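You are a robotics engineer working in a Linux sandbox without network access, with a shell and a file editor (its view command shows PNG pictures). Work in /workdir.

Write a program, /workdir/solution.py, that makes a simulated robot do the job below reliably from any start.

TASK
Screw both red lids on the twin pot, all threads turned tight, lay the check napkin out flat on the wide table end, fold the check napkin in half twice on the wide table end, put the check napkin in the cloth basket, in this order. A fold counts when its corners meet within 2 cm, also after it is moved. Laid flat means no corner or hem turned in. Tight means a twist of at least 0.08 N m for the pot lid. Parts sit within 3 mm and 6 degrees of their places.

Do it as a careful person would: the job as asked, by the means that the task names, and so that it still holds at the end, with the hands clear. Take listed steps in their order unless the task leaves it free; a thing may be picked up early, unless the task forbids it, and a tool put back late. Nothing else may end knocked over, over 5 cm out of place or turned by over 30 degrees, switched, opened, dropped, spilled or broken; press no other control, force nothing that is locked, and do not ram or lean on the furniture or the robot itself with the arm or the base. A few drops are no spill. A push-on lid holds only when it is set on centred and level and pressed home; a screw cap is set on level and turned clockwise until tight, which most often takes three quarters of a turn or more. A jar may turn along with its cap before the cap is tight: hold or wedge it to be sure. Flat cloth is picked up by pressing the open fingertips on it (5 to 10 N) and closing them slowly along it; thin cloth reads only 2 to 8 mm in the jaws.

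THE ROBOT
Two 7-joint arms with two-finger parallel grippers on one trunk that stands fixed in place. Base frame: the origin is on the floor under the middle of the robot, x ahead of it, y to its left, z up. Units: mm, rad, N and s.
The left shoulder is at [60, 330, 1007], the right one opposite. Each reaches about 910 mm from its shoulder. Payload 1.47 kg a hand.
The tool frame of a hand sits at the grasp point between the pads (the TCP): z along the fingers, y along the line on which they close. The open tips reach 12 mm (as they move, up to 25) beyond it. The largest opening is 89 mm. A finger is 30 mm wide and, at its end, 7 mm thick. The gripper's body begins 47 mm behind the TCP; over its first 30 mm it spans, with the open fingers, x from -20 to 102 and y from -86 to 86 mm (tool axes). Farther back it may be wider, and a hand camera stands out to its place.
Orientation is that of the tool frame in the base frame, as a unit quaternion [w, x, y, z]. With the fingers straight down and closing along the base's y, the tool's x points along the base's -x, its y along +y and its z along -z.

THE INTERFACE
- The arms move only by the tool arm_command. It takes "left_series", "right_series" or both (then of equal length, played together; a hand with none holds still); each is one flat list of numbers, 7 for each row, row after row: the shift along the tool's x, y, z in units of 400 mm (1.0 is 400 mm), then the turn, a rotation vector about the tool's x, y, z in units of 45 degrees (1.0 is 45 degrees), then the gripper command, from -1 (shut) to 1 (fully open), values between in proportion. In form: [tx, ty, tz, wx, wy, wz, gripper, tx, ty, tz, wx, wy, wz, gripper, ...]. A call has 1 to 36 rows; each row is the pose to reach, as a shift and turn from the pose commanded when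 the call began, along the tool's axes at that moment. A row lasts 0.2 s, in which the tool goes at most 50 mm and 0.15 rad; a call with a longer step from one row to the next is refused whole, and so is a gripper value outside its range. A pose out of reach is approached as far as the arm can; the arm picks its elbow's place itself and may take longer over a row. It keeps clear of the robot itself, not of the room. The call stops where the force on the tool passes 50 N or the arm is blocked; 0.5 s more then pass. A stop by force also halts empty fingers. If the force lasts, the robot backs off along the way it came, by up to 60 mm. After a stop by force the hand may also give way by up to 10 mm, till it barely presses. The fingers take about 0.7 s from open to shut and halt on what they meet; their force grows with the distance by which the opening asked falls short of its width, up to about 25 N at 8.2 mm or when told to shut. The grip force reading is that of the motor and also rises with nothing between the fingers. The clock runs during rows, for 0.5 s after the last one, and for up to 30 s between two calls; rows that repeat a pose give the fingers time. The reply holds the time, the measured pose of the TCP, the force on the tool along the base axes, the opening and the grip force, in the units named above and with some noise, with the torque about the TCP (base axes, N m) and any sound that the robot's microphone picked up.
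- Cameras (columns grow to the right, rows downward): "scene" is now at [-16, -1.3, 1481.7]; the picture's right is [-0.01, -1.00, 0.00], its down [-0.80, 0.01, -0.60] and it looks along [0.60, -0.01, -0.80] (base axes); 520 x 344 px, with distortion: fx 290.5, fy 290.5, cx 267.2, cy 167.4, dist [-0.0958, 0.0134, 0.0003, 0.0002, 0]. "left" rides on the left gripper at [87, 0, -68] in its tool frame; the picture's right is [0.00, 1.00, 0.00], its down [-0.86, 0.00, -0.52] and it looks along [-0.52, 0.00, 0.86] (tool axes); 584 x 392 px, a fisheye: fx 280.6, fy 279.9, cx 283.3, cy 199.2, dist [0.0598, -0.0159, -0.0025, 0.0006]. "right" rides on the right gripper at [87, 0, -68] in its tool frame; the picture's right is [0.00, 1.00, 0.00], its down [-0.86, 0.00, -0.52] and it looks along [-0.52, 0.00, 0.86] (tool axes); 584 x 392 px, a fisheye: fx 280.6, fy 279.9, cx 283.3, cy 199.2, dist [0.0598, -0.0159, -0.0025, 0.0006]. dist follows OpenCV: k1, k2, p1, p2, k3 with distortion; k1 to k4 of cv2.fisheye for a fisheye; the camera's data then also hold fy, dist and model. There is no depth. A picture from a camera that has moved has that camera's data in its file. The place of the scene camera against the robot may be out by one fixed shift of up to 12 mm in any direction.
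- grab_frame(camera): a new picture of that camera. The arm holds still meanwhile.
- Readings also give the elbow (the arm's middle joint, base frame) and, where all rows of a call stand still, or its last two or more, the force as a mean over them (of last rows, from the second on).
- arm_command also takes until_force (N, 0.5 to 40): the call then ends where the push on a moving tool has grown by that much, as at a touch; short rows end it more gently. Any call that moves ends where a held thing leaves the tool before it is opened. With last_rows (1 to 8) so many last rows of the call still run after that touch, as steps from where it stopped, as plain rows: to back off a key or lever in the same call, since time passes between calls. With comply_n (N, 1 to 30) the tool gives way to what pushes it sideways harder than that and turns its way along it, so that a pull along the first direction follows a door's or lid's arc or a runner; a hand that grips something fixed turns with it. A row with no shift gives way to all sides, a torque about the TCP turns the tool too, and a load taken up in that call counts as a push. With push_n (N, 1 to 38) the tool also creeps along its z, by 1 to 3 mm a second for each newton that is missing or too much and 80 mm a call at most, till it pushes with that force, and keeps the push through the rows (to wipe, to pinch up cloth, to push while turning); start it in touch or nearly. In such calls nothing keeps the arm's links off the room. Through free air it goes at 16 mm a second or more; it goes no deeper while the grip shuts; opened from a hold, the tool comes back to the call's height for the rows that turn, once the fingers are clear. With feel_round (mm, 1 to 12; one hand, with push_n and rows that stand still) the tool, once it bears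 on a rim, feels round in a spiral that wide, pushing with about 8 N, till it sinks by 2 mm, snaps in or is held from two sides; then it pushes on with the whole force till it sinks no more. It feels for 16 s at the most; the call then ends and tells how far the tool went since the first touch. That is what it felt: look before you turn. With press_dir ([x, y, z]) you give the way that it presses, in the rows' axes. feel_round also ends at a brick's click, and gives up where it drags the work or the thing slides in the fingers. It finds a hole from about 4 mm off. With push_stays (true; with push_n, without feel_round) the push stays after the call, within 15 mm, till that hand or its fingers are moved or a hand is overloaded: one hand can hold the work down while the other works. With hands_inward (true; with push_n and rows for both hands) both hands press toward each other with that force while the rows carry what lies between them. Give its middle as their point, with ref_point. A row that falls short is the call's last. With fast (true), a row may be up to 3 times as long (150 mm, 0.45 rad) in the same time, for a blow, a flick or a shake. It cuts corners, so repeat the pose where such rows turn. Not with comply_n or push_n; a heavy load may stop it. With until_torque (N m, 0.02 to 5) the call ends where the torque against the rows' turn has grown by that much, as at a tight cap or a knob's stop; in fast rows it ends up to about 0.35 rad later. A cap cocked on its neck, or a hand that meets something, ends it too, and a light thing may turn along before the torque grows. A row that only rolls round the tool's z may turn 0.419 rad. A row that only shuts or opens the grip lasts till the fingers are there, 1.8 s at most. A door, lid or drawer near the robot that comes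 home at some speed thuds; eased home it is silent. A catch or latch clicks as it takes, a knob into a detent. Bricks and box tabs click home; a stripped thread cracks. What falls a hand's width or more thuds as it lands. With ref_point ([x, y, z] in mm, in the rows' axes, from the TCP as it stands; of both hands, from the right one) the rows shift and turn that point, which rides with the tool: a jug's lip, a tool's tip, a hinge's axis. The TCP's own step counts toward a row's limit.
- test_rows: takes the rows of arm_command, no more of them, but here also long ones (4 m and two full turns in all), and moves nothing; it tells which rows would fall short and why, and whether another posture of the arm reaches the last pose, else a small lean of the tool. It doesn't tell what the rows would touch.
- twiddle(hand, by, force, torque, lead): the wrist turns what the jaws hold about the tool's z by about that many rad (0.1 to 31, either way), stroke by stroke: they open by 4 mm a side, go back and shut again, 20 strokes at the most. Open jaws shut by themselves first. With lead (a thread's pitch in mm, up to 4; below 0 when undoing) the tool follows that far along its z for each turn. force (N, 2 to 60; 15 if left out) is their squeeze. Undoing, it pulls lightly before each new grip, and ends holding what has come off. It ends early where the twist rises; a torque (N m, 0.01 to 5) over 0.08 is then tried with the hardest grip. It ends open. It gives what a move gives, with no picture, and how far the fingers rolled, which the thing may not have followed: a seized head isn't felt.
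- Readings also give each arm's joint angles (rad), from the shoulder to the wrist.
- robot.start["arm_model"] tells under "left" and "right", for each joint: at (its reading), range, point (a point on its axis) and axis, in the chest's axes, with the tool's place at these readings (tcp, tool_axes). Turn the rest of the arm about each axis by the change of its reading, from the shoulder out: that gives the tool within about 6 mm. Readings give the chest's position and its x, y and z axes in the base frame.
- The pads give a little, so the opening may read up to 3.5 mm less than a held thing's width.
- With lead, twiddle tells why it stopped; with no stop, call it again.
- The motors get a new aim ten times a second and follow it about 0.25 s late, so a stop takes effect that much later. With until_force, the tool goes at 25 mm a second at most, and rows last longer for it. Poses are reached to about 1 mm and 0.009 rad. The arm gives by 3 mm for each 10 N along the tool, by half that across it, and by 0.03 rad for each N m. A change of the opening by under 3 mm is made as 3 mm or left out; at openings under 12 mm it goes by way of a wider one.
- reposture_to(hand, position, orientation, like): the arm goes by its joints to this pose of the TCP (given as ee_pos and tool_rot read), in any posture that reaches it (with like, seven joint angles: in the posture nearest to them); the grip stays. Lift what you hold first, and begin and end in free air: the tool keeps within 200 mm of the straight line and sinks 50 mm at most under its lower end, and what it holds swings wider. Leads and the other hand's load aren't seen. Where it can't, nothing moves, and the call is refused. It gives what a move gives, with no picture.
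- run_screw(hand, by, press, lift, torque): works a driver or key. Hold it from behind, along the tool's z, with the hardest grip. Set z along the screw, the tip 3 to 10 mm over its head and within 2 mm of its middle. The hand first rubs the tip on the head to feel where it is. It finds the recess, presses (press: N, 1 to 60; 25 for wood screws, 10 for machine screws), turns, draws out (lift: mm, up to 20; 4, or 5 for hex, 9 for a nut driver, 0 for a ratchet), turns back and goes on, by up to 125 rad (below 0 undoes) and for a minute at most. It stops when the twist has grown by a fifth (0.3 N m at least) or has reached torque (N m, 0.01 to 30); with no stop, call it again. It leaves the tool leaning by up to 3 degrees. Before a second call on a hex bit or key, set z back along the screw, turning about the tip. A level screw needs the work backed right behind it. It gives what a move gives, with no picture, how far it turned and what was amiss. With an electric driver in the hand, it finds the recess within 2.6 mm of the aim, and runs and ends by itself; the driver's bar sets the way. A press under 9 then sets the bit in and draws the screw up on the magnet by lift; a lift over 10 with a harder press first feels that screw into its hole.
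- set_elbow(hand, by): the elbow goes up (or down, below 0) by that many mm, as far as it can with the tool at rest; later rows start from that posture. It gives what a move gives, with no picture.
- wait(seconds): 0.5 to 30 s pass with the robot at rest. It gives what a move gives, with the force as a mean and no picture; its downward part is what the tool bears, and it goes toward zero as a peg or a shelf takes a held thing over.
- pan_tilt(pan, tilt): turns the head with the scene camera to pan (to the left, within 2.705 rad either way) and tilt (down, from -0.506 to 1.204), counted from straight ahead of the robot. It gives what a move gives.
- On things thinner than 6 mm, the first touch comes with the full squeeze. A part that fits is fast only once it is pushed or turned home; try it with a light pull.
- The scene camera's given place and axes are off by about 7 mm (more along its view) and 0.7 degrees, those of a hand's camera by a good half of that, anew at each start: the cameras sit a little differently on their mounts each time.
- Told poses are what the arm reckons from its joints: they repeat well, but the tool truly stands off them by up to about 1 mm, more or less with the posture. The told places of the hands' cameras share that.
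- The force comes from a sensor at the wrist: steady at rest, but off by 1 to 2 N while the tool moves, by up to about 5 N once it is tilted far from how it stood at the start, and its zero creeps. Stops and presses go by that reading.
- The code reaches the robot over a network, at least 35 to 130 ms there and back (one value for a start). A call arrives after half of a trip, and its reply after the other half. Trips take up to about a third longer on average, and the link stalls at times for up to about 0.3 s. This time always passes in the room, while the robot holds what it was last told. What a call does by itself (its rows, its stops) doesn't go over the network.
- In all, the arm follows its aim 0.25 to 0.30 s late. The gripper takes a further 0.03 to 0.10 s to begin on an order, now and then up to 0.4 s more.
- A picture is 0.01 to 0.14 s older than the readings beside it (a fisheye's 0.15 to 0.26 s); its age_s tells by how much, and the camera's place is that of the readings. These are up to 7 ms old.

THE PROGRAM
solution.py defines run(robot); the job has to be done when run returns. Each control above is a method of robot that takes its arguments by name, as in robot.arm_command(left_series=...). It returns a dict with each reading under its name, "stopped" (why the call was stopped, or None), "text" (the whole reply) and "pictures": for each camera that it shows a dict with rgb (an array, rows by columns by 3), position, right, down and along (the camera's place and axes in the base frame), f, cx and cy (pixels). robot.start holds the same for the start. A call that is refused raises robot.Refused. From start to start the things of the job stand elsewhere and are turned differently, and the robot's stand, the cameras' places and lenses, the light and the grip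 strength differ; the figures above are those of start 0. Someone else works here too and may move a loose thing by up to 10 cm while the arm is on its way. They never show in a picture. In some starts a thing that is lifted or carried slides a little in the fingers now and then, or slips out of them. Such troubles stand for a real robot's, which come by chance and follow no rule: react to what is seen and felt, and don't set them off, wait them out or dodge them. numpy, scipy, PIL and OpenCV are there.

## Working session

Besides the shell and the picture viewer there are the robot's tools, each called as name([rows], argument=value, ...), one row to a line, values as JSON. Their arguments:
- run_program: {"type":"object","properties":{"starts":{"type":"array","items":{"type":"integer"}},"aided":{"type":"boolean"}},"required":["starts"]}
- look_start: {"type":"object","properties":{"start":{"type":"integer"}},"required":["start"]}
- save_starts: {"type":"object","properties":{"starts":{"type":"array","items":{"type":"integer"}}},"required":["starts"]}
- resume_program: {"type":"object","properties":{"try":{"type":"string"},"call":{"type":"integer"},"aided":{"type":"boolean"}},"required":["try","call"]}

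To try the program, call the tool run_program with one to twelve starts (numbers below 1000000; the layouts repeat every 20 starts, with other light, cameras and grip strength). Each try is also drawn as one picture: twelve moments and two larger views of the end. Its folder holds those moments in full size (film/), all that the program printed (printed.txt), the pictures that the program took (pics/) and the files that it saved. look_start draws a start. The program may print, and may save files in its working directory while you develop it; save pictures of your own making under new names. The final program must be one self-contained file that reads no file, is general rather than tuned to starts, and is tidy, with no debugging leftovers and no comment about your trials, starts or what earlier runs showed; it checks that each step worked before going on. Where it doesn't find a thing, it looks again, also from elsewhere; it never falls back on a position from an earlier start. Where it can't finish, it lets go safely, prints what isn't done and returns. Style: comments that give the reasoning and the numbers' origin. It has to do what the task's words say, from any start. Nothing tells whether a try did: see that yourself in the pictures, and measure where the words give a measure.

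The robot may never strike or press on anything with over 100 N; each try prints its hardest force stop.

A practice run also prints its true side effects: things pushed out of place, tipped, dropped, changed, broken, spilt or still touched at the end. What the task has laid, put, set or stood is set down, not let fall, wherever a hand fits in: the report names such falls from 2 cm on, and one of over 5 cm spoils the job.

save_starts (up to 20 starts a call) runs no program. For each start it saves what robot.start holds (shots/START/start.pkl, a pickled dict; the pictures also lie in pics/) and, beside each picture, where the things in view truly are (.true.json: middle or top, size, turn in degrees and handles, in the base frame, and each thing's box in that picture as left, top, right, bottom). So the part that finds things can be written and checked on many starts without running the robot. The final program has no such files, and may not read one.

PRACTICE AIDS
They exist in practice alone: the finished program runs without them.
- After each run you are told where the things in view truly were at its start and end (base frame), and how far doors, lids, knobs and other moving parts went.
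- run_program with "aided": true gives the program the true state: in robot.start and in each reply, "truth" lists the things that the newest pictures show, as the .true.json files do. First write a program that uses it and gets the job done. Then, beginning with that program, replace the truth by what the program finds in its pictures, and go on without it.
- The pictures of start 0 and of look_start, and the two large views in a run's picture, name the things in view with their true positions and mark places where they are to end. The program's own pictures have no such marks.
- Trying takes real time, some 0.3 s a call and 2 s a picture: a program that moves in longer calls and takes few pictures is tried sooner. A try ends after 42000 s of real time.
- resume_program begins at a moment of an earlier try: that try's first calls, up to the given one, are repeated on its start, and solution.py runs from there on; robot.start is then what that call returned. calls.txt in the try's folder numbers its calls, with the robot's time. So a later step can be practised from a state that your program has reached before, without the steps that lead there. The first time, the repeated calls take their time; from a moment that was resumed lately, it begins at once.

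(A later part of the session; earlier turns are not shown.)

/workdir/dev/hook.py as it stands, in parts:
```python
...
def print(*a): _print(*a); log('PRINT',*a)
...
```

View /tmp/a.png

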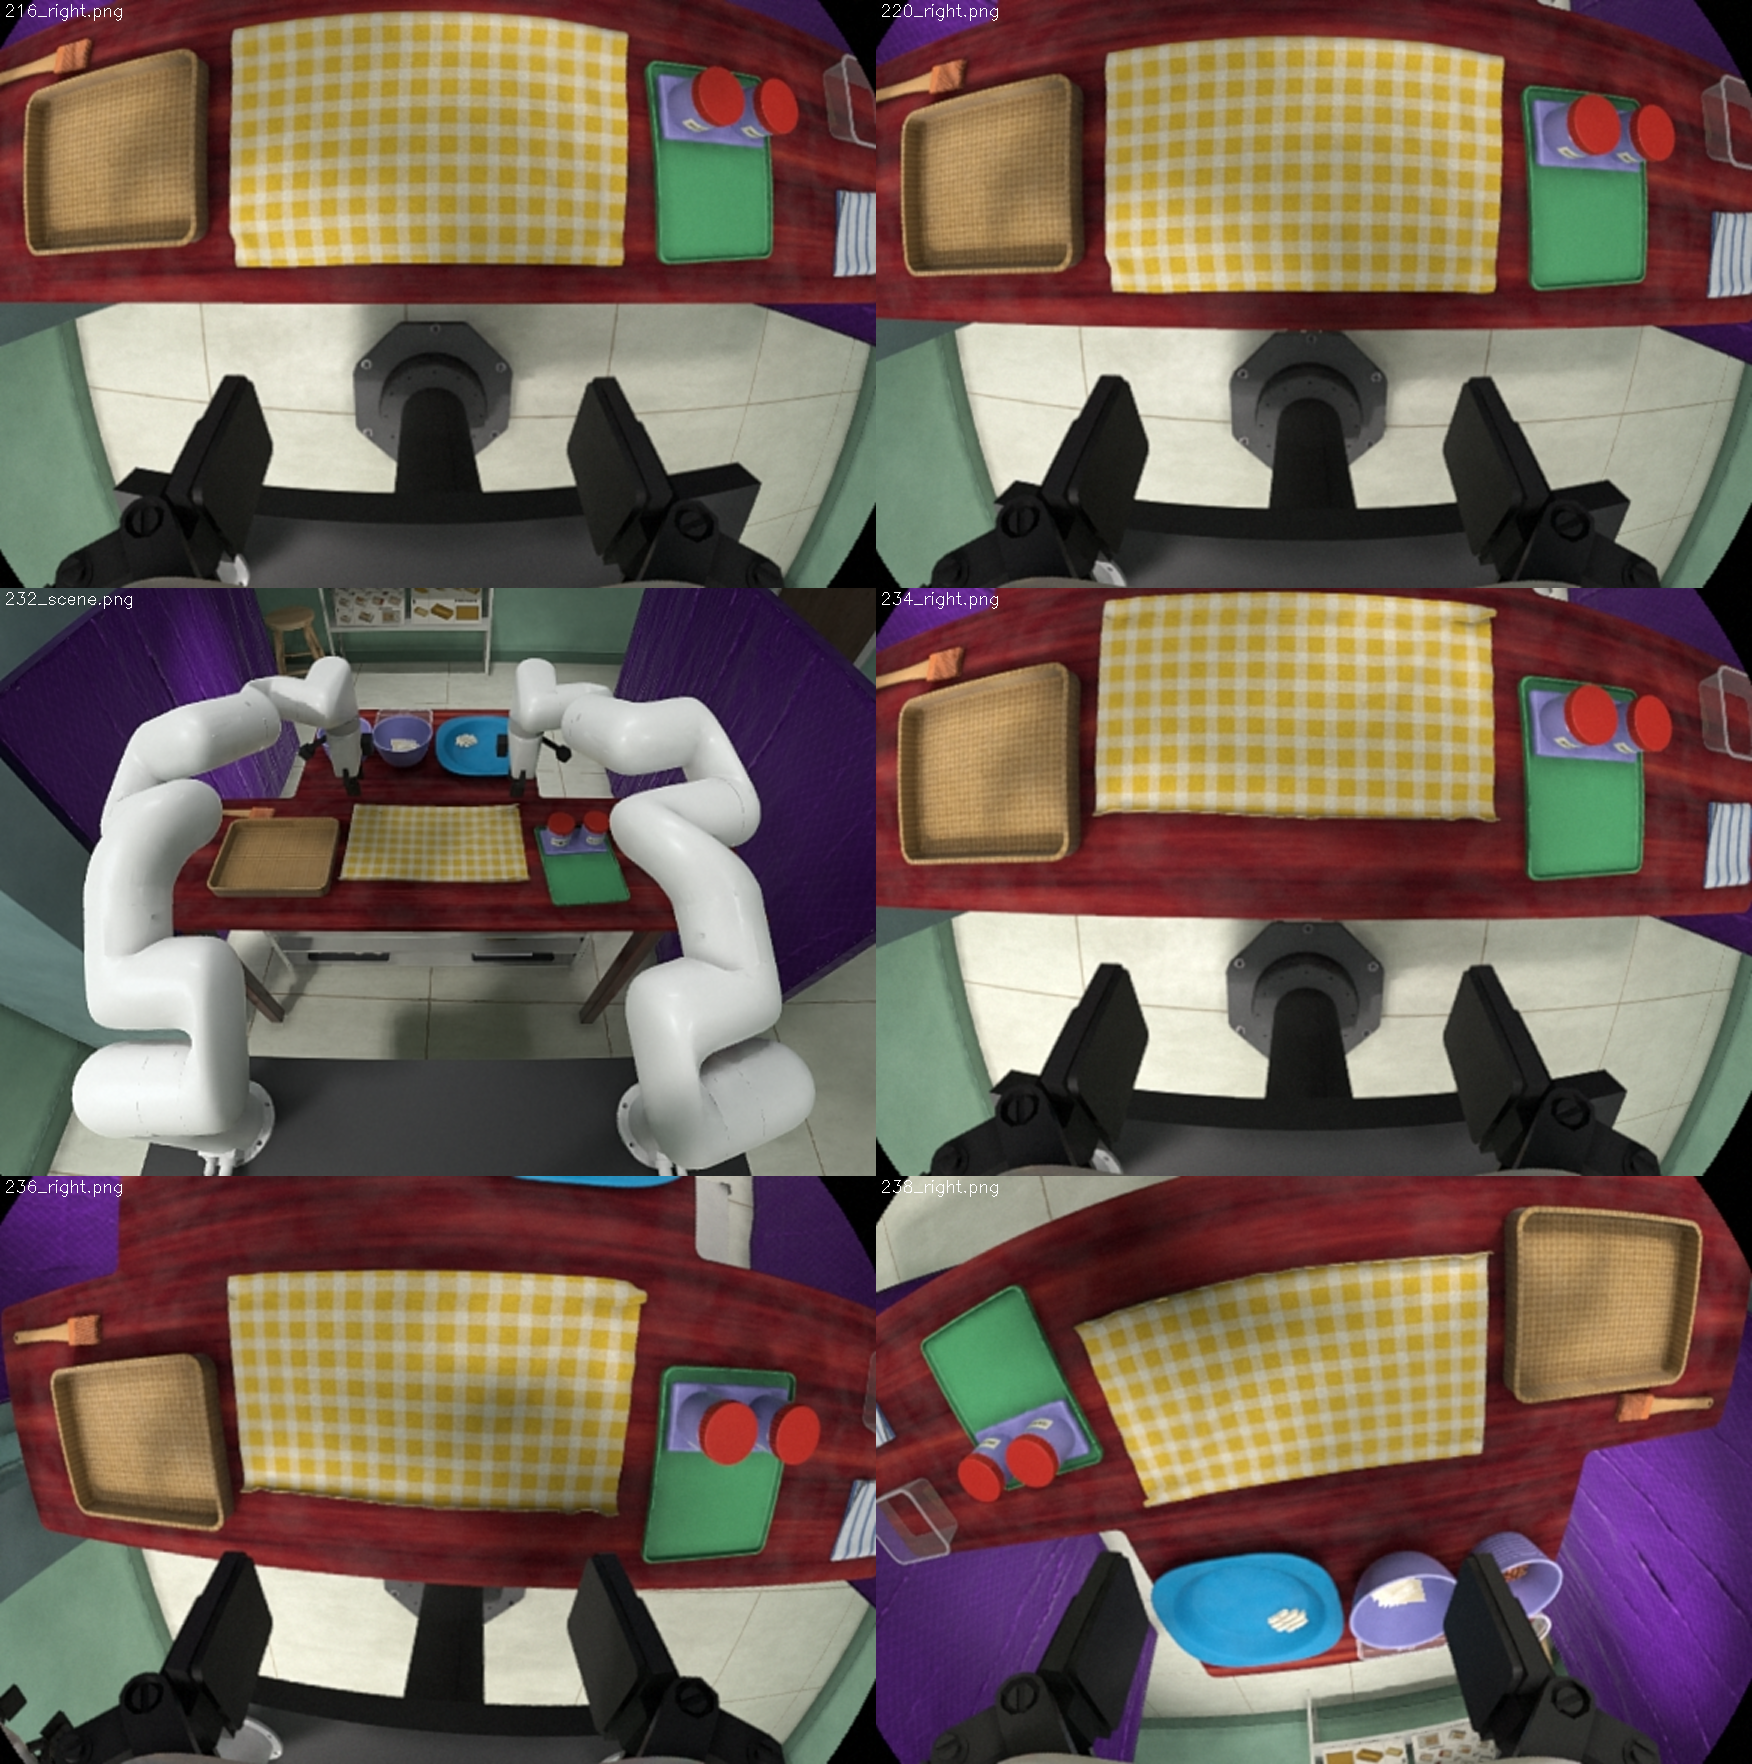

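```bash
cd /workdir && cat > dev/j7.py <<'EOF'
import glob,re,json,sys
tot=0
for pre in sys.argv[1:]:
  for f in sorted(glob.glob(f'/workdir/runs/{pre}*/log.txt')):
    s=[]; last=''
    for l in open(f):
        if l.startswith('>>'):
            k=l.split()[1]
            if k in('take_long_hem','take_near_hem','turn_over','fold_lengthwise','put_down'): s.append({'take_long_hem':'LONG','take_near_hem':'NEAR','turn_over':'TURN','fold_lengthwise':'fold|','put_down':'x'}[k])
            last=k
        if l.startswith('SEEN') and last=='draw_out':
            sides=json.loads(re.search(r'sides (\[.*?\])',l).group(1)); a=l.split()[-1]
            s.append(f'({sides[1]},{sides[3]} {a[:5]})'); last=''
    print(f.split('/')[-2],' '.join(s))
EOF
python3 dev/j7.py 095 096 098 108 109 115
```

```text
095_start140 LONG (255,278 5) NEAR (275,277 12) fold| LONG (269,278 7) fold|
095_start141 LONG (269,274 18) fold| x LONG (270,274 11) fold| x
095_start142 LONG (274,274 16) fold| x LONG (275,273 8) NEAR (285,257 -7) LONG (276,271 13) fold| x
095_start143 LONG (271,272 12) fold| x LONG (274,268 12) fold| x
095_start144 LONG (273,273 11) fold| x LONG (274,271 11) fold|
095_start145 LONG (270,275 15) fold| LONG (272,273 16) fold| x
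095_start146 LONG (275,272 16) fold| LONG (274,254 32) NEAR (260,257 17) LONG (271,276 8) fold| x
095_start148 LONG (273,272 17) fold| LONG (273,271 15) fold| x
095_start151 LONG (274,265 -10) fold| x LONG (274,270 18) x LONG (277,266 -9) NEAR (277,269 8) LONG (271,274 16) LONG (252,234 2) NEAR (276,270 12) LONG (275,267 4) LONG (273,266 3) LONG (273,266 0) LONG (271,269 16) LONG (272,268 13) LONG x
095_start153 LONG (270,272 11) fold| x LONG (274,273 11) fold| x
095_start154 LONG (268,273 -17) x LONG (271,271 7) LONG (270,271 11) LONG (275,265 15) LONG (269,275 12) LONG x LONG (270,274 -13) fold|
095_start157 LONG (267,272 7) fold| LONG x LONG (273,267 4) fold| x
096_start160 LONG (270,276 1) fold|
096_start161 LONG (273,274 1) NEAR TURN NEAR TURN LONG (273,272 1) fold|
096_start162 LONG (274,272 1) NEAR x LONG (279,263 -1) NEAR (276,267 -1) LONG (268,273 1) NEAR TURN NEAR x LONG x
096_start163 LONG (272,272 1) fold|
096_start164 LONG (270,273 1) fold|
096_start165 LONG (273,270 1) NEAR TURN NEAR TURN LONG (273,275 1) fold|
096_start166 LONG (272,273 -1) NEAR TURN NEAR TURN LONG (266,276 -1) fold| x LONG x LONG
096_start167 LONG (272,272 1) fold|
096_start168 LONG (275,276 1) NEAR TURN NEAR TURN LONG x LONG x LONG (272,272 -1) fold|
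096_start169 LONG (269,265 1) fold| x LONG (271,272 1) fold|
096_start170 LONG (271,271 1) NEAR TURN NEAR TURN LONG (271,273 1) fold|
096_start171 LONG (269,274 1) fold| x LONG (272,275 1) fold|
098_start172 LONG (269,275 0.994) fold|
098_start173 LONG (274,272 1.009) fold|
098_start174 LONG (273,274 0.928) NEAR (271,277 1.001) LONG (274,278 1.02) fold|
098_start175 LONG (271,274 1.004) fold|
098_start176 LONG (272,275 1.008) fold|
098_start177 LONG (274,273 1.001) fold|
098_start178 LONG x LONG (273,270 0.998) fold|
098_start179 LONG x LONG (270,274 1.0) fold|
098_start180 LONG (269,274 1.006) fold|
098_start181 LONG (271,273 1.009) fold|
098_start182 LONG (271,277 1.015) fold|
098_start183 LONG (272,271 1.003) fold|
108_start184 LONG (273,274 1.012) fold| x LONG (273,271 0.998) fold| x LONG (273,269 0.985) x NEAR
108_start185 LONG (273,271 0.987) fold|
108_start186 LONG (271,268 1.0) fold| x LONG (273,272 1.005) fold|
108_start187 LONG (271,271 0.99) x NEAR (272,275 1.009) x LONG (272,274 1.004) fold|
108_start188 LONG (268,273 0.998) fold|
108_start189 LONG (270,272 0.996) fold|
108_start190 LONG x LONG (276,270 0.996) fold|
108_start191 LONG (270,273 0.995) fold|
108_start192 LONG (271,273 0.998) fold|
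108_start193 LONG (273,273 1.009) fold|
108_start194 LONG (271,272 0.998) fold|
108_start195 LONG (271,272 0.99) fold|
109_start196 LONG (275,268 1.006) fold| x LONG (273,274 1.007) fold|
109_start197 LONG (273,274 1.017) fold|
109_start198 LONG (270,272 0.995) fold|
109_start199 LONG (270,273 0.994) fold| x LONG x LONG (270,239 0.934) NEAR (245,248 0.91) (250,245 0.916) LONG (267,268 0.971) NEAR (258,259 0.96) fold| x LONG
109_start200 LONG (273,274 1.008) fold|
109_start201 LONG (268,273 0.955) NEAR (273,272 1.006) fold| x LONG (270,269 0.99) fold| x LONG (270,270 0.993) fold| x LONG (271,270 0.992) fold|
109_start202 LONG x LONG (273,275 1.012) fold| x LONG (274,273 0.998) fold|
109_start203 
109_start207 LONG (270,275 0.997) fold| x LONG (272,273 0.988) fold|
109_start209 LONG (274,271 0.991) fold| x LONG x LONG x LONG x LONG (270,269 0.98) fold| x
109_start211 LONG (273,274 1.011) fold|
109_start213 LONG (271,274 1.0) fold|
115_start232 LONG (267,275 0.993) TURN NEAR NEAR (275,276 1.028) fold|
115_start233 LONG (273,277 1.01) TURN NEAR NEAR (275,278 1.027) fold| x LONG (273,267 0.999) fold|
115_start234 LONG (273,272 1.001) TURN NEAR NEAR (273,277 1.021) fold|
115_start235 LONG (276,263 0.987) fold| x LONG (275,274 1.016) fold|
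115_start236 LONG (271,271 1.0) fold|
115_start237 LONG (271,274 0.999) TURN NEAR NEAR (277,274 1.021) fold|
115_start238 LONG x LONG (277,275 1.021) NEAR x LONG (274,275 1.017) TURN NEAR NEAR (276,277 1.029) fold|
115_start239 LONG (270,274 1.005) fold| x LONG (270,272 0.993) fold|
115_start240 LONG (273,273 1.002) fold|
115_start241 LONG (272,271 1.006) fold|
115_start243 LONG (271,274 1.009) TURN NEAR NEAR (274,279 1.033) fold|
115_start247 LONG (275,272 1.011) NEAR (276,274 1.015) LONG (273,274 1.012) fold|
```

```bash
cd /workdir; ls; ls src dev | head -150; wc -l src/* solution.py; cat dev/build.sh
```

```text
dev
pics
runs
shots
solution.py
src
start0
dev:
after.py
arm.py
base.py
blunt.py
both.sh
build.sh
c1.py
c2.py
cal.py
cal2.py
chk1.py
chk2.py
col.py
corn.py
corn2.py
curl.py
cv4.py
cv5.py
cv6.py
e1.py
e10.py
e2.py
e3.py
e4.py
e5.py
e6.py
e7.py
e8.py
e9.py
ed.py
elbow.py
f1.py
f2.py
face.py
fan.py
final_110.py
final_116.py
fl.py
full.py
hook.py
i1.py
i2.py
i3.py
i4.py
i5.py
i6.py
i7.py
i8.py
j1.py
j2.py
j3.py
j4.py
j5.py
j6.py
j7.py
k1.py
k2.py
k3.py
k4.py
k5.py
k6.py
l1.py
lag.py
lg.sh
lg2.sh
lib.py
mk.sh
mont.py
n1.py
n2.py
n3.py
n4.py
n5.py
nk.py
nk2.py
nk3.py
nk4.py
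nk5.py
nk6.py
offs.py
offs2.py
p1.py
p2.py
ph.py
pv.py
q1.py
q10.py
q11.py
q12.py
q13.py
q14.py
q15.py
q16.py
q17.py
q18.py
q2.py
q20.py
q21.py
q22.py
q23.py
q24.py
q25.py
q26.py
q27.py
q28.py
q3.py
q4.py
q5.py
q6.py
q7.py
q8.py
q9.py
ql.sh
raw.py
rb.sh
s1.py
sc.py
snap.py
snap2.py
src_056
src_090
src_096
src_098
src_110
src_116
stages.py
step.sh
sum.py
sum2.py
sv.py
sv2.py
t.py
tips.py
tips2.py
top.sh
tr1.py
undef.py
v.py
z.py
z2.py
z3.py
z4.py

src:
10_head.py
20_camera.py
30_body.py
35_survey.py
40_lidvision.py
    69 src/10_head.py
   199 src/20_camera.py
   262 src/30_body.py
   108 src/35_survey.py
   147 src/40_lidvision.py
   166 src/45_lids.py
   172 src/50_napvision.py
   419 src/60_spread.py
   154 src/70_fold.py
    77 src/80_basket.py
    66 src/90_main.py
  1839 solution.py
  3678 total
#!/bin/bash
cd /workdir; cat src/*.py "$@" > solution.py; python3 -m py_compile solution.py && rm -rf __pycache__
```

```bash
cd /workdir; cat src/60_spread.py
```

```text
# ---------------------------------------------------------------- holding the napkin

AHEAD, LEFTWARD = np.array([1.0, 0.0]), np.array([0.0, 1.0])
ANY_WAY = heading(np.arange(0, 180, 15))
HELD = 0.7          # the jaws read 1.6 or more with cloth between them, and 0 without


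def overview(body, layout):
    """The napkin from high over the gap, or from other sides if need be; the layout is renewed too."""
    centre = layout.spot(TABLE_DEPTH / 2)
    for hand, height, lean in (("right", 420, 20), ("left", 440, 20), ("right", 520, 28)):
        with suppress(Setback):
            view = body.look_at(hand, above(layout.spot(120), 0), height, lean=lean, alone=True)
            # A napkin that lies on the tray or in the basket may hide them; they then keep their places.
            with suppress(Setback):
                layout.survey(view, centre, (260, 560))
            return Napkin(Plan(view, layout.spot(8 + 210), (210, 520)))    # from just behind the front edge on
    raise Setback("the napkin is nowhere in view")


def close_look(body, hand, place, alone=False):
    """The napkin round that place, from straight above so that raised cloth isn't seen displaced."""
    return Napkin(Plan(body.look_at(hand, above(place, 0), 260, lean=12, alone=alone), place, 170))


def two_views(body, near, height, lean, floor=0.0):
    """The napkin near that place, seen with the camera turned toward the robot and away from it.

    A hand camera's tilt shifts what it sees by up to 10 mm; in the mean of the two views that cancels."""
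    hand = "left" if near[1] > 60 else "right"
    back = np.clip(180 - 170 * SIDE[hand], *(arm_bearing(hand, near) + np.array([15, 345])))
    views = [body.look_at(hand, above(near, 0), height, *how, alone=True) for how in ((180, lean), (back, 0))]
    return [Napkin(without_floor(Plan(view, near, (220, 330), TABLE_Z + floor + 2))) for view in views]


def mean_corners(views):
    return np.mean([napkin.corners() for napkin in views], 0)


def check_held(body, *hands):
    if any(body.opening(hand) < HELD for hand in hands):
        raise Setback("the napkin is not in the fingers")


def touch_down(body, poses):
    """Bring the fingertips down to just over the cloth; from the basket's height on, by feel."""
    def at(pose, height):
        return pose.shifted([0, 0, height - drawn_back(pose.opening)])

    body.move({hand: [leaning(hand, at(pose, 100)), at(pose, BASKET_HEIGHT + 10)]
               for hand, pose in poses.items()}, rows=2)
    if body.move({hand: [at(pose, 6)] for hand, pose in poses.items()}, step=5, until_force=8):
        raise Setback("a finger landed on something")


def pinch(body, poses, force=6):
    """Press the open fingertips on the cloth and close them slowly along it."""
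    touch_down(body, poses)
    level = {hand: replace(pose, tip=np.array([*pose.tip[:2], body.pose(hand).tip[2]])) for hand, pose in poses.items()}
    # Slowly is under 5 mm a row, 25 mm a second.
    openings = [PINCH] * 5 + list(np.linspace(PINCH, 0, 8))
    body.move({hand: [replace(pose, opening=opening) for opening in openings]
               for hand, pose in level.items()}, push_n=force)
    # Friction may hold the jaws ajar till they are off the table; each newton has bent the arm by 0.8 mm.
    body.move({hand: [body.pose(hand).shifted([0, 0, 3 + 0.8 * force])] for hand in poses}, rows=3)
    check_held(body, *poses)


def carried(body, hand, place, height, yaw=None):
    """The hand with its fingertips there, upright or leaning ahead as far as reach demands."""
    pose = replace(body.pose(hand), tip=above(place, height), lean=(0.0, 0.0))
    return leaning(hand, pose if yaw is None else replace(pose, yaw=yaw), AHEAD)


def carry_both(body, layout, span, stations, yaws=None, aside=0.0, **how):
    """Take both hands, span apart, through stations of (distance behind the front edge, height)."""
    body.move({hand: [carried(body, hand, layout.spot(behind, aside + side * span / 2), height, (yaws or {}).get(hand))
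                      for behind, height in stations] for hand, side in SIDE.items()}, **how)
    check_held(body, *SIDE)


def hand_span(body):
    return distance(body.pose("left").tip, body.pose("right").tip)


def let_go(body, *hands, away=(0.0, 0.0)):
    """Open just enough to free the pleat, and rise off it."""
    body.grip(hands, PINCH + 14)
    body.move({hand: [leaning(hand, body.pose(hand).shifted([*away, 60]))] for hand in hands}, step=25)


def part_hands(body, *hands):
    """Hands that stand close move sideways first, or their cameras would meet as they turn."""
    if hands and hand_span(body) < 260:
        body.move({hand: [leaning(hand, body.pose(hand).shifted([0, 260 / len(hands) * SIDE[hand], 50]))]
                   for hand in hands})


def put_down(body, layout):
    """Lay what is held on the middle of the table, and clear the hands away."""
    holding = [hand for hand in SIDE if body.asked[hand] == 0 and body.opening(hand) >= HELD]
    empty = [hand for hand in SIDE if hand not in holding]
    if empty:
        let_go(body, *empty)
        part_hands(body, *empty)
        body.park(*empty)
    if holding:
        poses = {hand: body.pose(hand) for hand in holding}
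        middle = np.mean([pose.tip for pose in poses.values()], 0)
        narrow = min(1.0, (layout.gap - 160) / hand_span(body))
        # Hands that stand close keep the lean that holds their wrists apart.
        close = hand_span(body) < 130
        body.move({hand: [leaning(hand, Pose(above(layout.spot(170) + narrow * (pose.tip - middle)[:2], height),
                                             pose.yaw, np.multiply(close, pose.lean)), AHEAD)
                          for height in (max(middle[2] - TABLE_Z, 70), 20)] for hand, pose in poses.items()}, step=25)
        let_go(body, *holding)
        part_hands(body, *holding)


def recover(body, layout, setback):
    """Say what went wrong and free the hands; a stop on the way leaves them less far to go."""
    print("napkin:", setback)
    for _ in range(3):
        with suppress(Setback):
            return put_down(body, layout)


# ---------------------------------------------------------------- spreading the napkin

NEAR_HEM = 25.0     # where the spread napkin begins, behind the table's front edge
OVERHANG = 8.0      # the hem then hangs 50 mm over the edge; at 90 its weight would draw the napkin off
# Joint angles that hold a hand level with the elbow up. Left to itself it may swing 300 mm out to the side.
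LEVEL_POSTURE = (0.5, 0.1, -0.5, 2.7, 2.0, 1.6, -2.8)


def hang(body, layout, behind, height, yaws=None):
    """Hang the napkin taut between the hands; returns how far apart they then are."""
    poses = {hand: body.pose(hand) for hand in SIDE}
    # Unless told otherwise the hands turn as the line between them does, so that the cloth isn't twisted.
    turn = 90 - bearing(poses["left"].tip - poses["right"].tip)
    yaws = {hand: np.clip(pose.yaw + turn, 70, 290) for hand, pose in poses.items()} | (yaws or {})
    carry_both(body, layout, hand_span(body) - 10, [(150, max(height, 220)), (behind, height)], yaws, step=35)
    carry_both(body, layout, DIAGONAL, [(behind, height)], step=5, until_force=1.5)
    return hand_span(body)


def pinch_tip(body, layout, hand, near, choose, closings, yaw=None):
    """Pinch the tip that choose picks from a close look near that place.

    With one fingertip on more layers than the other a pinch fails; it is then tried another way."""
    for attempt in range(3):
        napkin = close_look(body, hand, near)
        near = choose(napkin)
        pose = napkin.pinch_near(layout, hand, near, closings, yaw, margin=2 + 4 * attempt)
        with suppress(Setback):
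            return pinch(body, {hand: pose})
        let_go(body, hand)
        closings = heading(pose.yaw + np.arange(-45, 46, 15))
    raise Setback("the pinch takes no cloth")


def catch_lowest(body, layout, holder):
    """Hang the napkin from one hand, over the table, and shut the other on its lowest corner."""
    free = OTHER[holder]
    place, toward = np.array([max(layout.front + 100, 620), 0.0]), heading(-65 * SIDE[free])

    def level(tip, back, aside=0):
        return Pose(tip + [*aside * across(toward) - back * toward, 0], 180 + bearing(toward), 95 * toward, OPEN)

    held, height = body.pose(holder), 700
    body.move({holder: [leaning(holder, held.shifted([0, 0, 60])),
                        leaning(holder, Pose(above(place, height), np.clip(held.yaw, 120, 240)))],
               free: body.way_to(free, parked(free))}, step=35)
    body.reposture(free, level(above(place, 225), 150, -110 * SIDE[free]), LEVEL_POSTURE)
    for attempt in range(4):
        views = []
        for aside in (-110, 110):
            body.go(free, level(above(place, 225), 150, aside * SIDE[free]), rest=3)
            views.append(body.look(free))
        corner, miss = lowest_corner(views, place, toward)
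        check_held(body, holder)
        if corner is None:
            height -= 100
        elif miss < 20 + 6 * attempt and distance(corner[:2], place) < 130:
            body.go(free, level(corner + [0, 0, 6], 110), step=35)
            body.go(free, level(corner + [0, 0, 6], -25), step=20)
            body.grip([free], 0, rows=5)
            if body.opening(free) >= HELD:
                return
            body.go(free, level(corner, 150), step=25)
        # Turned, the napkin shows its corners from another side.
        body.go(holder, leaning(holder, Pose(above(place, max(height, 500)), (180, 110, 250, 180)[attempt])))
    raise Setback("the hanging napkin's corner can't be caught")


def swap_to_flap(body, layout):
    """Lay the stretched diagonal down, and move one hand on to the corner of the upper half.

    The halves hang together. Drawn over the front edge, their corners come last and lie out flat."""
    span = min(hand_span(body) - 40, layout.gap - 45)
    carry_both(body, layout, span, [(-15, 290), (-15, 170), (215, 60), (275, BASKET_HEIGHT + 7)],
               aside=10, step=25, rest=2)
    flaps = Napkin(Plan(View(body.picture("scene")), layout.spot(150), (190, 290)))
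    grips = {hand: body.pose(hand).tip[:2] for hand in SIDE}
    middle = np.mean(list(grips.values()), 0)

    def flap_corner(napkin, hand):
        """On that hand's side, the point with the longest way round from grip to grip."""
        points = napkin.outline[SIDE[hand] * (napkin.outline[:, 1] - middle[1]) > 15]
        if not len(points):
            raise Setback("the halves don't lie out")
        return points[sum(np.linalg.norm(points - grip, axis=1) for grip in grips.values()).argmax()]

    corners = {hand: flap_corner(flaps, hand) for hand in SIDE}
    hems = {hand: unit(grips[OTHER[hand]] - corner) for hand, corner in corners.items()}
    hand = upper_half(flaps, np.mean(list(corners.values()), 0) + 85 * AHEAD)
    let_go(body, hand)
    pinch_tip(body, layout, hand, corners[hand], lambda napkin: flap_corner(napkin, hand),
              heading(bearing(hems[hand]) + np.array([90, 80, 100, 70, 110])), bearing(hems[hand]))
    return hand


def upper_half(flaps, overlap):
    """Where the halves overlap, the checks run along the upper one's long hem, 30 degrees off the fold."""
    return max(SIDE, key=lambda hand: flaps.stripes(overlap, heading(-62 * SIDE[hand])))


def hangs_open(body):
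    """Whether the head sees the whole napkin hang between the hands, with nothing slung over the hem."""
    axes = wall_axes(AHEAD)
    centre = axes @ (np.mean([body.pose(hand).tip for hand in SIDE], 0) - [0, 0, SHORT / 2])
    wall = Plan(View(body.picture("scene")).turned(axes), centre, (190, 260), centre[2])
    return Napkin(wall).area > 0.75 * LONG * SHORT


def take_long_hem(body, layout, napkin):
    """From a pinch at a tip of the heap, end with the napkin hanging open by a long hem.

    What hangs lowest is always a corner, and from a corner it is the opposite one."""
    # Of a napkin that lies folded, the far right corner is a loose one.
    tip = napkin.corners()[2] if napkin.corner_gaps().max() < 15 else napkin.tips()[0]
    holder = "left" if tip[1] > layout.spot(0)[1] else "right"
    body.park(OTHER[holder])
    pinch_tip(body, layout, holder, tip, lambda seen: min(seen.tips(), key=lambda place: distance(place, tip)), ANY_WAY)
    for _ in range(4):
        catch_lowest(body, layout, holder)
        holder = OTHER[holder]
        # A caught corner leaves the jaws on the camera's side, which so must face the other hand.
        # Each grip lies 15 to 35 mm in from its corner.
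        if hang(body, layout, 150, 400, {hand: 180 - 90 * side for hand, side in SIDE.items()}) > DIAGONAL - 60:
            holder = swap_to_flap(body, layout)
            span = hang(body, layout, 260, SHORT + 20, {OTHER[holder]: 180 + 90 * SIDE[holder]})
            if LONG - 90 < span < LONG + 10 and hangs_open(body):
                return
        body.grip([OTHER[holder]], OPEN)
    raise Setback("found no long hem")


def take_near_hem(body, layout, napkin):
    """Pinch the two near corners of a napkin that is spread already."""
    ends = dict(zip(("left", "right"), napkin.corners()))
    along = unit(ends["left"] - ends["right"])
    square = heading(bearing(across(along)) + np.array([0, -10, 10]))
    pinch(body, {hand: napkin.pinch_near(layout, hand, end, square, 180 + 90 * SIDE[hand]) for hand, end in ends.items()})
    hang(body, layout, 260, SHORT + 20)


def lay_back(body, layout):
    """Draw the hanging napkin toward the robot, till the pinched hem can hang over the front edge."""
    span = hand_span(body) - 6
    carry_both(body, layout, span, [(315, SHORT + 5)], step=35, rest=2)
    carry_both(body, layout, span, [(255, 228), (195, 195), (40, 60), (-OVERHANG, 20)], step=22)
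    let_go(body, *SIDE, away=(-10, 0))


def draw_out(body, layout, napkin):
    """Press near the far corners and slide them to their places; the near hem trails over the edge."""
    far = dict(zip(("right", "left"), napkin.corners()[2:]))
    along = unit(far["left"] - far["right"])
    half = min(distance(*far.values()) + 24, LONG + 8) / 2
    ends = {hand: pinch_pose(layout, hand, layout.spot(NEAR_HEM + SHORT - 24, side * (half - 60)), LEFTWARD, yaw=180)
            for hand, side in SIDE.items()}
    starts = {hand: replace(end, tip=np.array([*far[hand] - 60 * SIDE[hand] * along + 24 * across(along), end.tip[2]]))
              for hand, end in ends.items()}
    touch_down(body, starts)
    slide(body, {hand: (ends[hand].tip - starts[hand].tip)[:2] for hand in SIDE})


def slide(body, shifts):
    """Press the fingertips on the cloth under them and slide it over the table, which has less friction."""
    body.move({hand: [body.pose(hand), body.pose(hand).shifted([*shift, 0])] for hand, shift in shifts.items()},
              rows=5, step=8, push_n=5.5)
    body.move({hand: [leaning(hand, body.pose(hand).shifted([0, 0, 50]))] for hand in shifts}, step=25)


def is_flat(napkin):
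    """A hem turned in is a strip of 20 mm or more, and so is the gap at a corner turned in."""
    misfit = np.abs(side_lengths(napkin.corners()) - [LONG, SHORT, LONG, SHORT])
    return napkin.area > 0.96 * LONG * SHORT and misfit.max() < 15 and napkin.corner_gaps().max() < 15


def corner_press(layout, hand, place, inward):
    """The shut hand with the lowest part of its fingertips on that place, or as near as leaves room to slide.

    If they can, the fingertips lie along a creased tip's ridge, and so press both of its ends."""
    for by, closing in product((0, 5, 10, 15), (unit(inward), LEFTWARD, AHEAD)):
        with suppress(Setback):
            spot = place + by * inward * LEFTWARD
            lean = pinch_pose(layout, hand, spot, closing, 0, 180).lean
            pose = pinch_pose(layout, hand, spot + 12 * lean / max(np.hypot(*lean), 10), closing, 0, 180)
            if layout.has_room(pose.shifted([*-6 * inward, 0])):
                return pose
    raise Setback("no room to press a corner")


# A corner's tip may keep a crease, 10 mm in from it. By how the tip points, this is the way of the
# finger that flattens it: (distance from the long hem, from the short hem, height) at each station.
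# A tip that points down props up a tent. Its ridge is rolled inward over the tip, from right over the
# hem, since a hem that the finger leaves behind turns under. A tip that points up is swept outward.
STROKES = {"down": ((-1, 7, 11), (10, 7, 7.5), (15, 7, 3)),
           "up": ((26, 26, 3), (16, 16, 3), (6, 6, 3)),
           "flat": ((23, 23, 6), (23, 23, 4), (23, 23, 3))}


def iron(body, layout, corners, curls, ends, by):
    """Press two opposite corners flat, and slide them apart so that the hems shift by that much."""
    # The first 2.5 mm at each end only take up slack; so does the way back from a tent, 12 mm.
    stretch = by / 1.5 + 2.5 * all(curls[index] != "down" for index in ends.values())
    paths, shifts = {}, {}
    for hand, index in ends.items():
        inward = np.sign(corners.mean(0) - corners[index])
        stroke = np.multiply(STROKES[curls[index]], [*inward, 1])
        press = corner_press(layout, hand, corners[index] + stroke[-1, :2], inward)
        paths[hand] = [press.shifted(station - [*stroke[-1, :2], 0]) for station in stroke]
        shifts[hand] = stretch * unit(corners[index] - corners.mean(0)) - 12 * (curls[index] == "down") * inward * AHEAD
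    touch_down(body, {hand: path[0].shifted([0, 0, -6]) for hand, path in paths.items()})
    body.move({hand: path[1:] for hand, path in paths.items()}, rows=3)
    slide(body, shifts)


def curl(views, corners, index):
    """How a corner's tip points, as seen from across the napkin and from over it.

    From across, a tent is 24 to 29 wide and a flat tip up to 21. A tip that stands up leans away from
    that camera and looks sharp. From above, it cuts over 10 off the corner, as one that lies under does,
    where blur cuts up to 8; or it leaves 200 square mm bare, as a turned-in hem does."""
    facing, over = views if index < 2 else views[::-1]
    if facing.bluntness(corners[index]) > 22:
        return "down"
    return "up" if over.cut_off(index) > 9.2 or over.corner_lacks()[index] > 190 else "flat"


def smooth(body, layout, middle):
    """Make the open napkin square and its corners flat. Returns them, and whether they all are.

    The weave keeps some shear from hanging by a diagonal. By as much the first fold's layers would lie
    apart, and from 4 mm on a pinch loses the lower one. A curled tip would turn in as its hem lands."""
    diagonals, tried = [{"left": 0, "right": 2}, {"left": 3, "right": 1}], set()
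    for attempt, limit in enumerate(chain((2, 2, 2.5, 2.5, 3), repeat(np.inf))):
        views = two_views(body, middle, 410, 0)
        corners, shear = mean_corners(views), np.mean([napkin.shear() for napkin in views])
        curls = [curl(views, corners, index) for index in range(4)]
        if attempt == 0:
            # A tip that stands up by 10 mm looks flat, so all but the tents are swept once.
            curls = ["down" if way == "down" else "up" for way in curls]
        # A tip that stays curled gets the other stroke, and after both it is only pressed.
        ways = [next(way for way in (curls[index], *STROKES) if (index, way) not in tried) for index in range(4)]
        tried |= {(index, way) for index, way in enumerate(ways) if way != "flat"}
        longer, shorter = diagonals if shear > 0 else diagonals[::-1]
        strokes = [(ends, by) for ends, by in ((longer, 0), (shorter, abs(shear)))
                   if by > limit or any(ways[index] != "flat" for index in ends.values())]
        if not strokes:
            return corners, set(curls) == {"flat"}
        for ends, by in strokes:
            iron(body, layout, corners, ways, ends, by)


def turn_over(body, layout):
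    """Lift the spread napkin by its near hem and lay it away from the robot, the other face up."""
    take_near_hem(body, layout, overview(body, layout))
    span = hand_span(body) - 6
    carry_both(body, layout, span, [(20, SHORT + 5)], step=35, rest=2)
    carry_both(body, layout, span, [(80, 228), (140, 195), (285, 60), (320, 20)], step=22)
    let_go(body, *SIDE)


def spread(body, layout):
    """Work from any heap to a napkin that lies flat and square, and return its corners.

    A tip that lies far under slides on under any push from above. With the napkin turned over, a sweep opens it."""
    take, draws, untried, turns = None, 0, True, 2
    for _ in range(24):
        try:
            napkin = overview(body, layout)
            corners = napkin.corners()
            if draws and corners[2:, 0].min() < layout.front + NEAR_HEM + SHORT - 14:
                draws -= 1
                draw_out(body, layout, napkin)
            elif untried and is_flat(napkin) and corners[:, 0].min() > layout.front + 10:
                untried = False
                corners, flat = smooth(body, layout, napkin.middle)
                if not flat:
                    print("napkin: a corner's tip stays curled;", "turning it over" if turns else "folding it as it is")
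                if flat or not turns:
                    return corners
                take, draws, turns = None, 0, turns - 1
                turn_over(body, layout)
            else:
                # A napkin that is nearly open is only laid again; if that didn't do, it is hung out anew.
                take = take_near_hem if napkin.area > 0.85 * LONG * SHORT and take is not take_near_hem else take_long_hem
                take(body, layout, napkin)
                lay_back(body, layout)
                draws, untried = 2, True
        except Setback as setback:
            recover(body, layout, setback)
            draws = 0
    raise Setback("the napkin doesn't come to lie flat")
```

```bash
cd /workdir; cat src/70_fold.py; cat src/90_main.py
```

```text
# ---------------------------------------------------------------- folding

# A pinch raises a crest. Pinched at both ends of its middle line and lifted, the napkin hangs
# doubled with its corners level, and drawn out along the table it lies folded.

DRAG = 60.0          # a lay is this much longer than what hangs
# The second fold's pinches lie this far in from the hems and from the first crest, which leaves
# 106 mm between the hands. Their bodies clear each other if the near one leans 10 degrees more.
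FAR_IN, NEAR_IN = 12.0, 20.0
FAR_LEAN, NEAR_LEAN = 14.0, 24.0
TWO_PLY = 2.05       # the jaws read up to this on a pleat of one layer, and up to 4.6 on one of two


def measure(body, near, floor=0.0):
    """The corners of the folded napkin near that place, seen from as nearly overhead as can be."""
    return mean_corners(two_views(body, near, 380, 16, floor))


def lean_needed(*poses):
    """How far ahead hands must lean to reach all of these poses, each a dict by hand."""
    for extra in range(0, 60, 2):
        if all(within_reach(hand, leant(pose, extra)) for pair in poses for hand, pose in pair.items()):
            return extra
    return np.inf


def leant(pose, extra):
    return replace(pose, lean=np.add(pose.lean, extra * AHEAD))


def in_step(poses):
    """The poses, all leant ahead as far as the farthest needs, so that the hands keep their distance."""
    extra = lean_needed(poses)
    if extra == np.inf:
        raise Setback("out of the arms' reach")
    return {hand: leant(pose, extra) for hand, pose in poses.items()}


def follow(body, legs, **how):
    legs = [in_step(leg) for leg in legs]
    body.move({hand: [leg[hand] for leg in legs] for hand in legs[0]}, **how)


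def carry(body, grips, stations, **how):
    """Take the hands from their grips through stations of (level shift, height, further lean)."""
    follow(body, [{hand: Pose(above(pose.tip[:2] + shift, height), pose.yaw, np.add(pose.lean, lean))
                   for hand, pose in grips.items()} for shift, height, lean in stations], **how)
    check_held(body, *grips)


def press_crest(body, hands, floor, onward):
    """Let go of the standing crest, and press it over onward with the shut fingers.

    While it stands the layers go round a bend, which leaves each 5 mm shorter than the one above."""
    body.grip(hands, 15)
    poses = {hand: body.pose(hand) for hand in hands}
    follow(body, [{hand: pose.shifted(pose.rotation.apply([0, 0, -26])) for hand, pose in poses.items()}], step=9)
    for ahead, height, step in ((-14, 30, 9), (14, 3, 6), (14, 80, 25)):
        follow(body, [{hand: Pose(above(pose.tip[:2] + ahead * onward, floor + height), pose.yaw, pose.lean)
                       for hand, pose in poses.items()}], step=step)


def lay_doubled(body, grips, length, start, direction, lean):
    """Lift the crest till the halves of that length of cloth hang, shift it by start and lay it out that way."""
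    depth, raised = (length - PINCH) / 2, max(pose.tip[2] for pose in grips.values()) - TABLE_Z
    carry(body, grips, [(0, raised + depth + 28, 0), (start, raised + depth + 24, 0)], step=25, rest=2)
    # Hems that land steeply buckle and tuck under, so they graze the table at 1 in 2 and bend back.
    # In the end they slide, which draws all layers taut.
    carry(body, grips, [(start + share * (depth + DRAG) * direction, raised + height, -share ** 2 * lean * direction)
                        for share, height in ((0.22, depth - 10), (0.43, depth - 42),
                                              (0.85, depth / 5), (1, 6 + lean / 5))], step=16)
    press_crest(body, grips, raised, direction)


def fold_lengthwise(body, layout, corners):
    """Fold the flat napkin into a strip that lies along the table's front edge."""
    near_left, near_right, far_right, far_left = corners
    ends = {"left": (near_left + far_left) / 2, "right": (near_right + far_right) / 2}
    along = lengthwise(corners)
    grips = {hand: pinch_pose(layout, hand, end - 22 * SIDE[hand] * along, across(along))
             for hand, end in ends.items()}
    pinch(body, grips)
    start = (layout.front + NEAR_HEM + SHORT / 2 + DRAG - corners[:, 0].mean()) * AHEAD
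    lay_doubled(body, grips, SHORT, start, across(along), 15)


def plan_crosswise(layout, hems, crest, along):
    """The grips for the second fold and the y at which its lay starts, with the least lean that reaches.

    The hands stand one behind the other, their cameras turned outward. The near one leans out of
    the far one's way; the arms aren't mirror images, so the left one has to lean more."""
    def grips(far, extra, shift=0.0, height=0.0):
        rows = ((far, hems - FAR_IN * outward, 0, FAR_LEAN + extra),
                (OTHER[far], crest + NEAR_IN * outward, 180 * SIDE[far], NEAR_LEAN + extra + 7 * (far == "right")))
        return {hand: Pose(above(place + shift * LEFTWARD, height + FINGER_WIDTH / 2 * np.sin(np.radians(tilt))),
                           jaw_yaw(along, 180) + turn, tilt * outward, PINCH) for hand, place, turn, tilt in rows}

    # The lay is 250 long, the crest falls 25 onward, and fingers that take it need 45 to the basket.
    outward, middle, options = -across(along), layout.spot(0)[1], []
    for far in SIDE:
        for start in np.arange(middle + layout.gap / 2 - 320, middle - layout.gap / 2 + 15, -10):
            extra = lean_needed(*(grips(far, 0, y - hems[1], height)
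                                  for y, height in ((hems[1], 215), (start, 215), (start + 250, 6))))
            # Among equals, the arms stay farthest apart where the lay is centred a little to the far hand's side.
            options.append((extra + 10 * (far == "right") + abs(start + 125 - 75 * SIDE[far]) / 100, far, extra, start))
    _, far, extra, start = min(options, default=(0, "", np.inf, 0))
    if extra > 20:
        raise Setback("no room or reach for the second fold")
    return grips(far, extra), start


def fold_crosswise(body, layout, corners):
    """Fold the strip in half.

    A light, flat pinch takes the upper layer alone. The leaning fingers bear on their heels,
    and pressed hard these drive the lower layer too."""
    near_left, near_right, far_right, far_left = corners
    along, hems, crest = lengthwise(corners), (far_left + far_right) / 2, (near_left + near_right) / 2
    grips, start = plan_crosswise(layout, hems, crest, along)
    body.move({hand: [leaning(hand, pose.shifted([0, 150 * SIDE[hand], 130]))] for hand, pose in grips.items()})
    for hand in SIDE:
        body.straighten(hand, 0.2)    # or the forearms may meet
    body.move({hand: [leaning(hand, pose.shifted([0, 0, height])) for height in (100, 45)]
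               for hand, pose in grips.items()}, rest=2)
    # Each degree by which the grips' line is askew parts the corners by 6 mm, so each hand
    # centres itself on the checks under it.
    for (hand, pose), outward, depth in zip(grips.items(), (-across(along), across(along)), (FAR_IN, NEAR_IN)):
        strip, place = Napkin(Plan(body.look(hand), pose.tip, 90)), pose.tip[:2]
        grips[hand] = pose.shifted([*strip.to_middle(place, along) * along
                                    + (strip.to_edge(place, outward) - depth) * outward, 0])
    pinch(body, grips, force=16)
    if body.opening(next(iter(grips))) <= TWO_PLY:
        raise Setback("the far hand holds the upper layer only")
    lay_doubled(body, grips, LONG, (start - hems[1]) * LEFTWARD, along, 0)
    part_hands(body, *SIDE)


# A fold's outline is as much too large as its layers lie askew. With the corners met, the round
# crests make it this large:
STRIP_WIDTH, PACKET_LENGTH = SHORT / 2 + 2, LONG / 2 + 6


def strip_error(corners):
    """How far apart the corners lie after the first fold, whose crest is the near side."""
    near, right, far, left = side_lengths(corners)
    return float(np.hypot(2 * (max(left, right) - STRIP_WIDTH), far - near - 6))


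def packet_error(corners):
    """How far apart the corners lie after the second fold, whose crest is the left side."""
    near, right, far, left = side_lengths(corners)
    return float(np.hypot(2 * (far - PACKET_LENGTH), 1.4 * (right - STRIP_WIDTH)))


# ---------------------------------------------------------------- the job

ROUNDS = 6
# The task allows 20 mm between the corners; the rest is for what the pictures don't tell.
STRIP_LIMIT, PACKET_LIMIT = 15.0, 13.0


def find_layout(body):
    """The table as the head sees it, else as a hand does. The head ends looking at the table."""
    layout = Layout()
    body.park(*SIDE)
    body.robot.pan_tilt(pan=0.0, tilt=0.92)
    for camera in ("scene", *SIDE):
        with suppress(Setback):
            view = (View(body.picture(camera)) if camera == "scene"
                    else body.look_at(camera, above((600, 0), 0), 480, lean=24, alone=True))
            layout.survey(view, (620, 0), (380, 850))
            return layout
    raise Setback("the table with the tray and the basket is not in view")


def require(what, error, limit):
    if error > limit:
        raise Setback(f"{what} the corners lie some {error:.0f} mm apart")


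def stow_napkin(body, layout, slack):
    """One round from spreading to the basket, with every result measured."""
    fold_lengthwise(body, layout, spread(body, layout))
    strip = measure(body, layout.spot(NEAR_HEM + SHORT / 4))
    require("after the first fold", strip_error(strip), STRIP_LIMIT + slack)
    fold_crosswise(body, layout, strip)
    packet = measure(body, layout.spot(NEAR_HEM + SHORT / 4, 70))
    require("after the second fold", packet_error(packet), PACKET_LIMIT + slack)
    packet = measure(body, put_in_basket(body, layout, packet), BASKET_FLOOR + 2)
    if min(depth_in(layout.basket, corner) for corner in packet) < -5:
        raise Setback("the napkin doesn't lie inside the basket")
    require("in the basket", packet_error(packet), PACKET_LIMIT + 3 + slack)


def do_napkin(body, layout):
    overview(body, layout)
    make_room(body, layout)
    for done in range(ROUNDS):
        try:
            # Each round is a little less strict, since a near miss is likelier to count than not.
            return stow_napkin(body, layout, slack=1.5 * done)
        except Setback as setback:
            recover(body, layout, setback)
    raise Setback("no round came out right")


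def run(robot):
    body, undone = Body(robot), ["screwing the lids on", "folding the napkin into the basket"]
    try:
        layout = find_layout(body)
        for step in (screw_lids, do_napkin):
            step(body, layout)
            undone.pop(0)
        print("done")
    except Setback as setback:
        print(f"not done: {'; '.join(undone)} ({setback})")
    with suppress(Setback):
        body.park(*SIDE)
```

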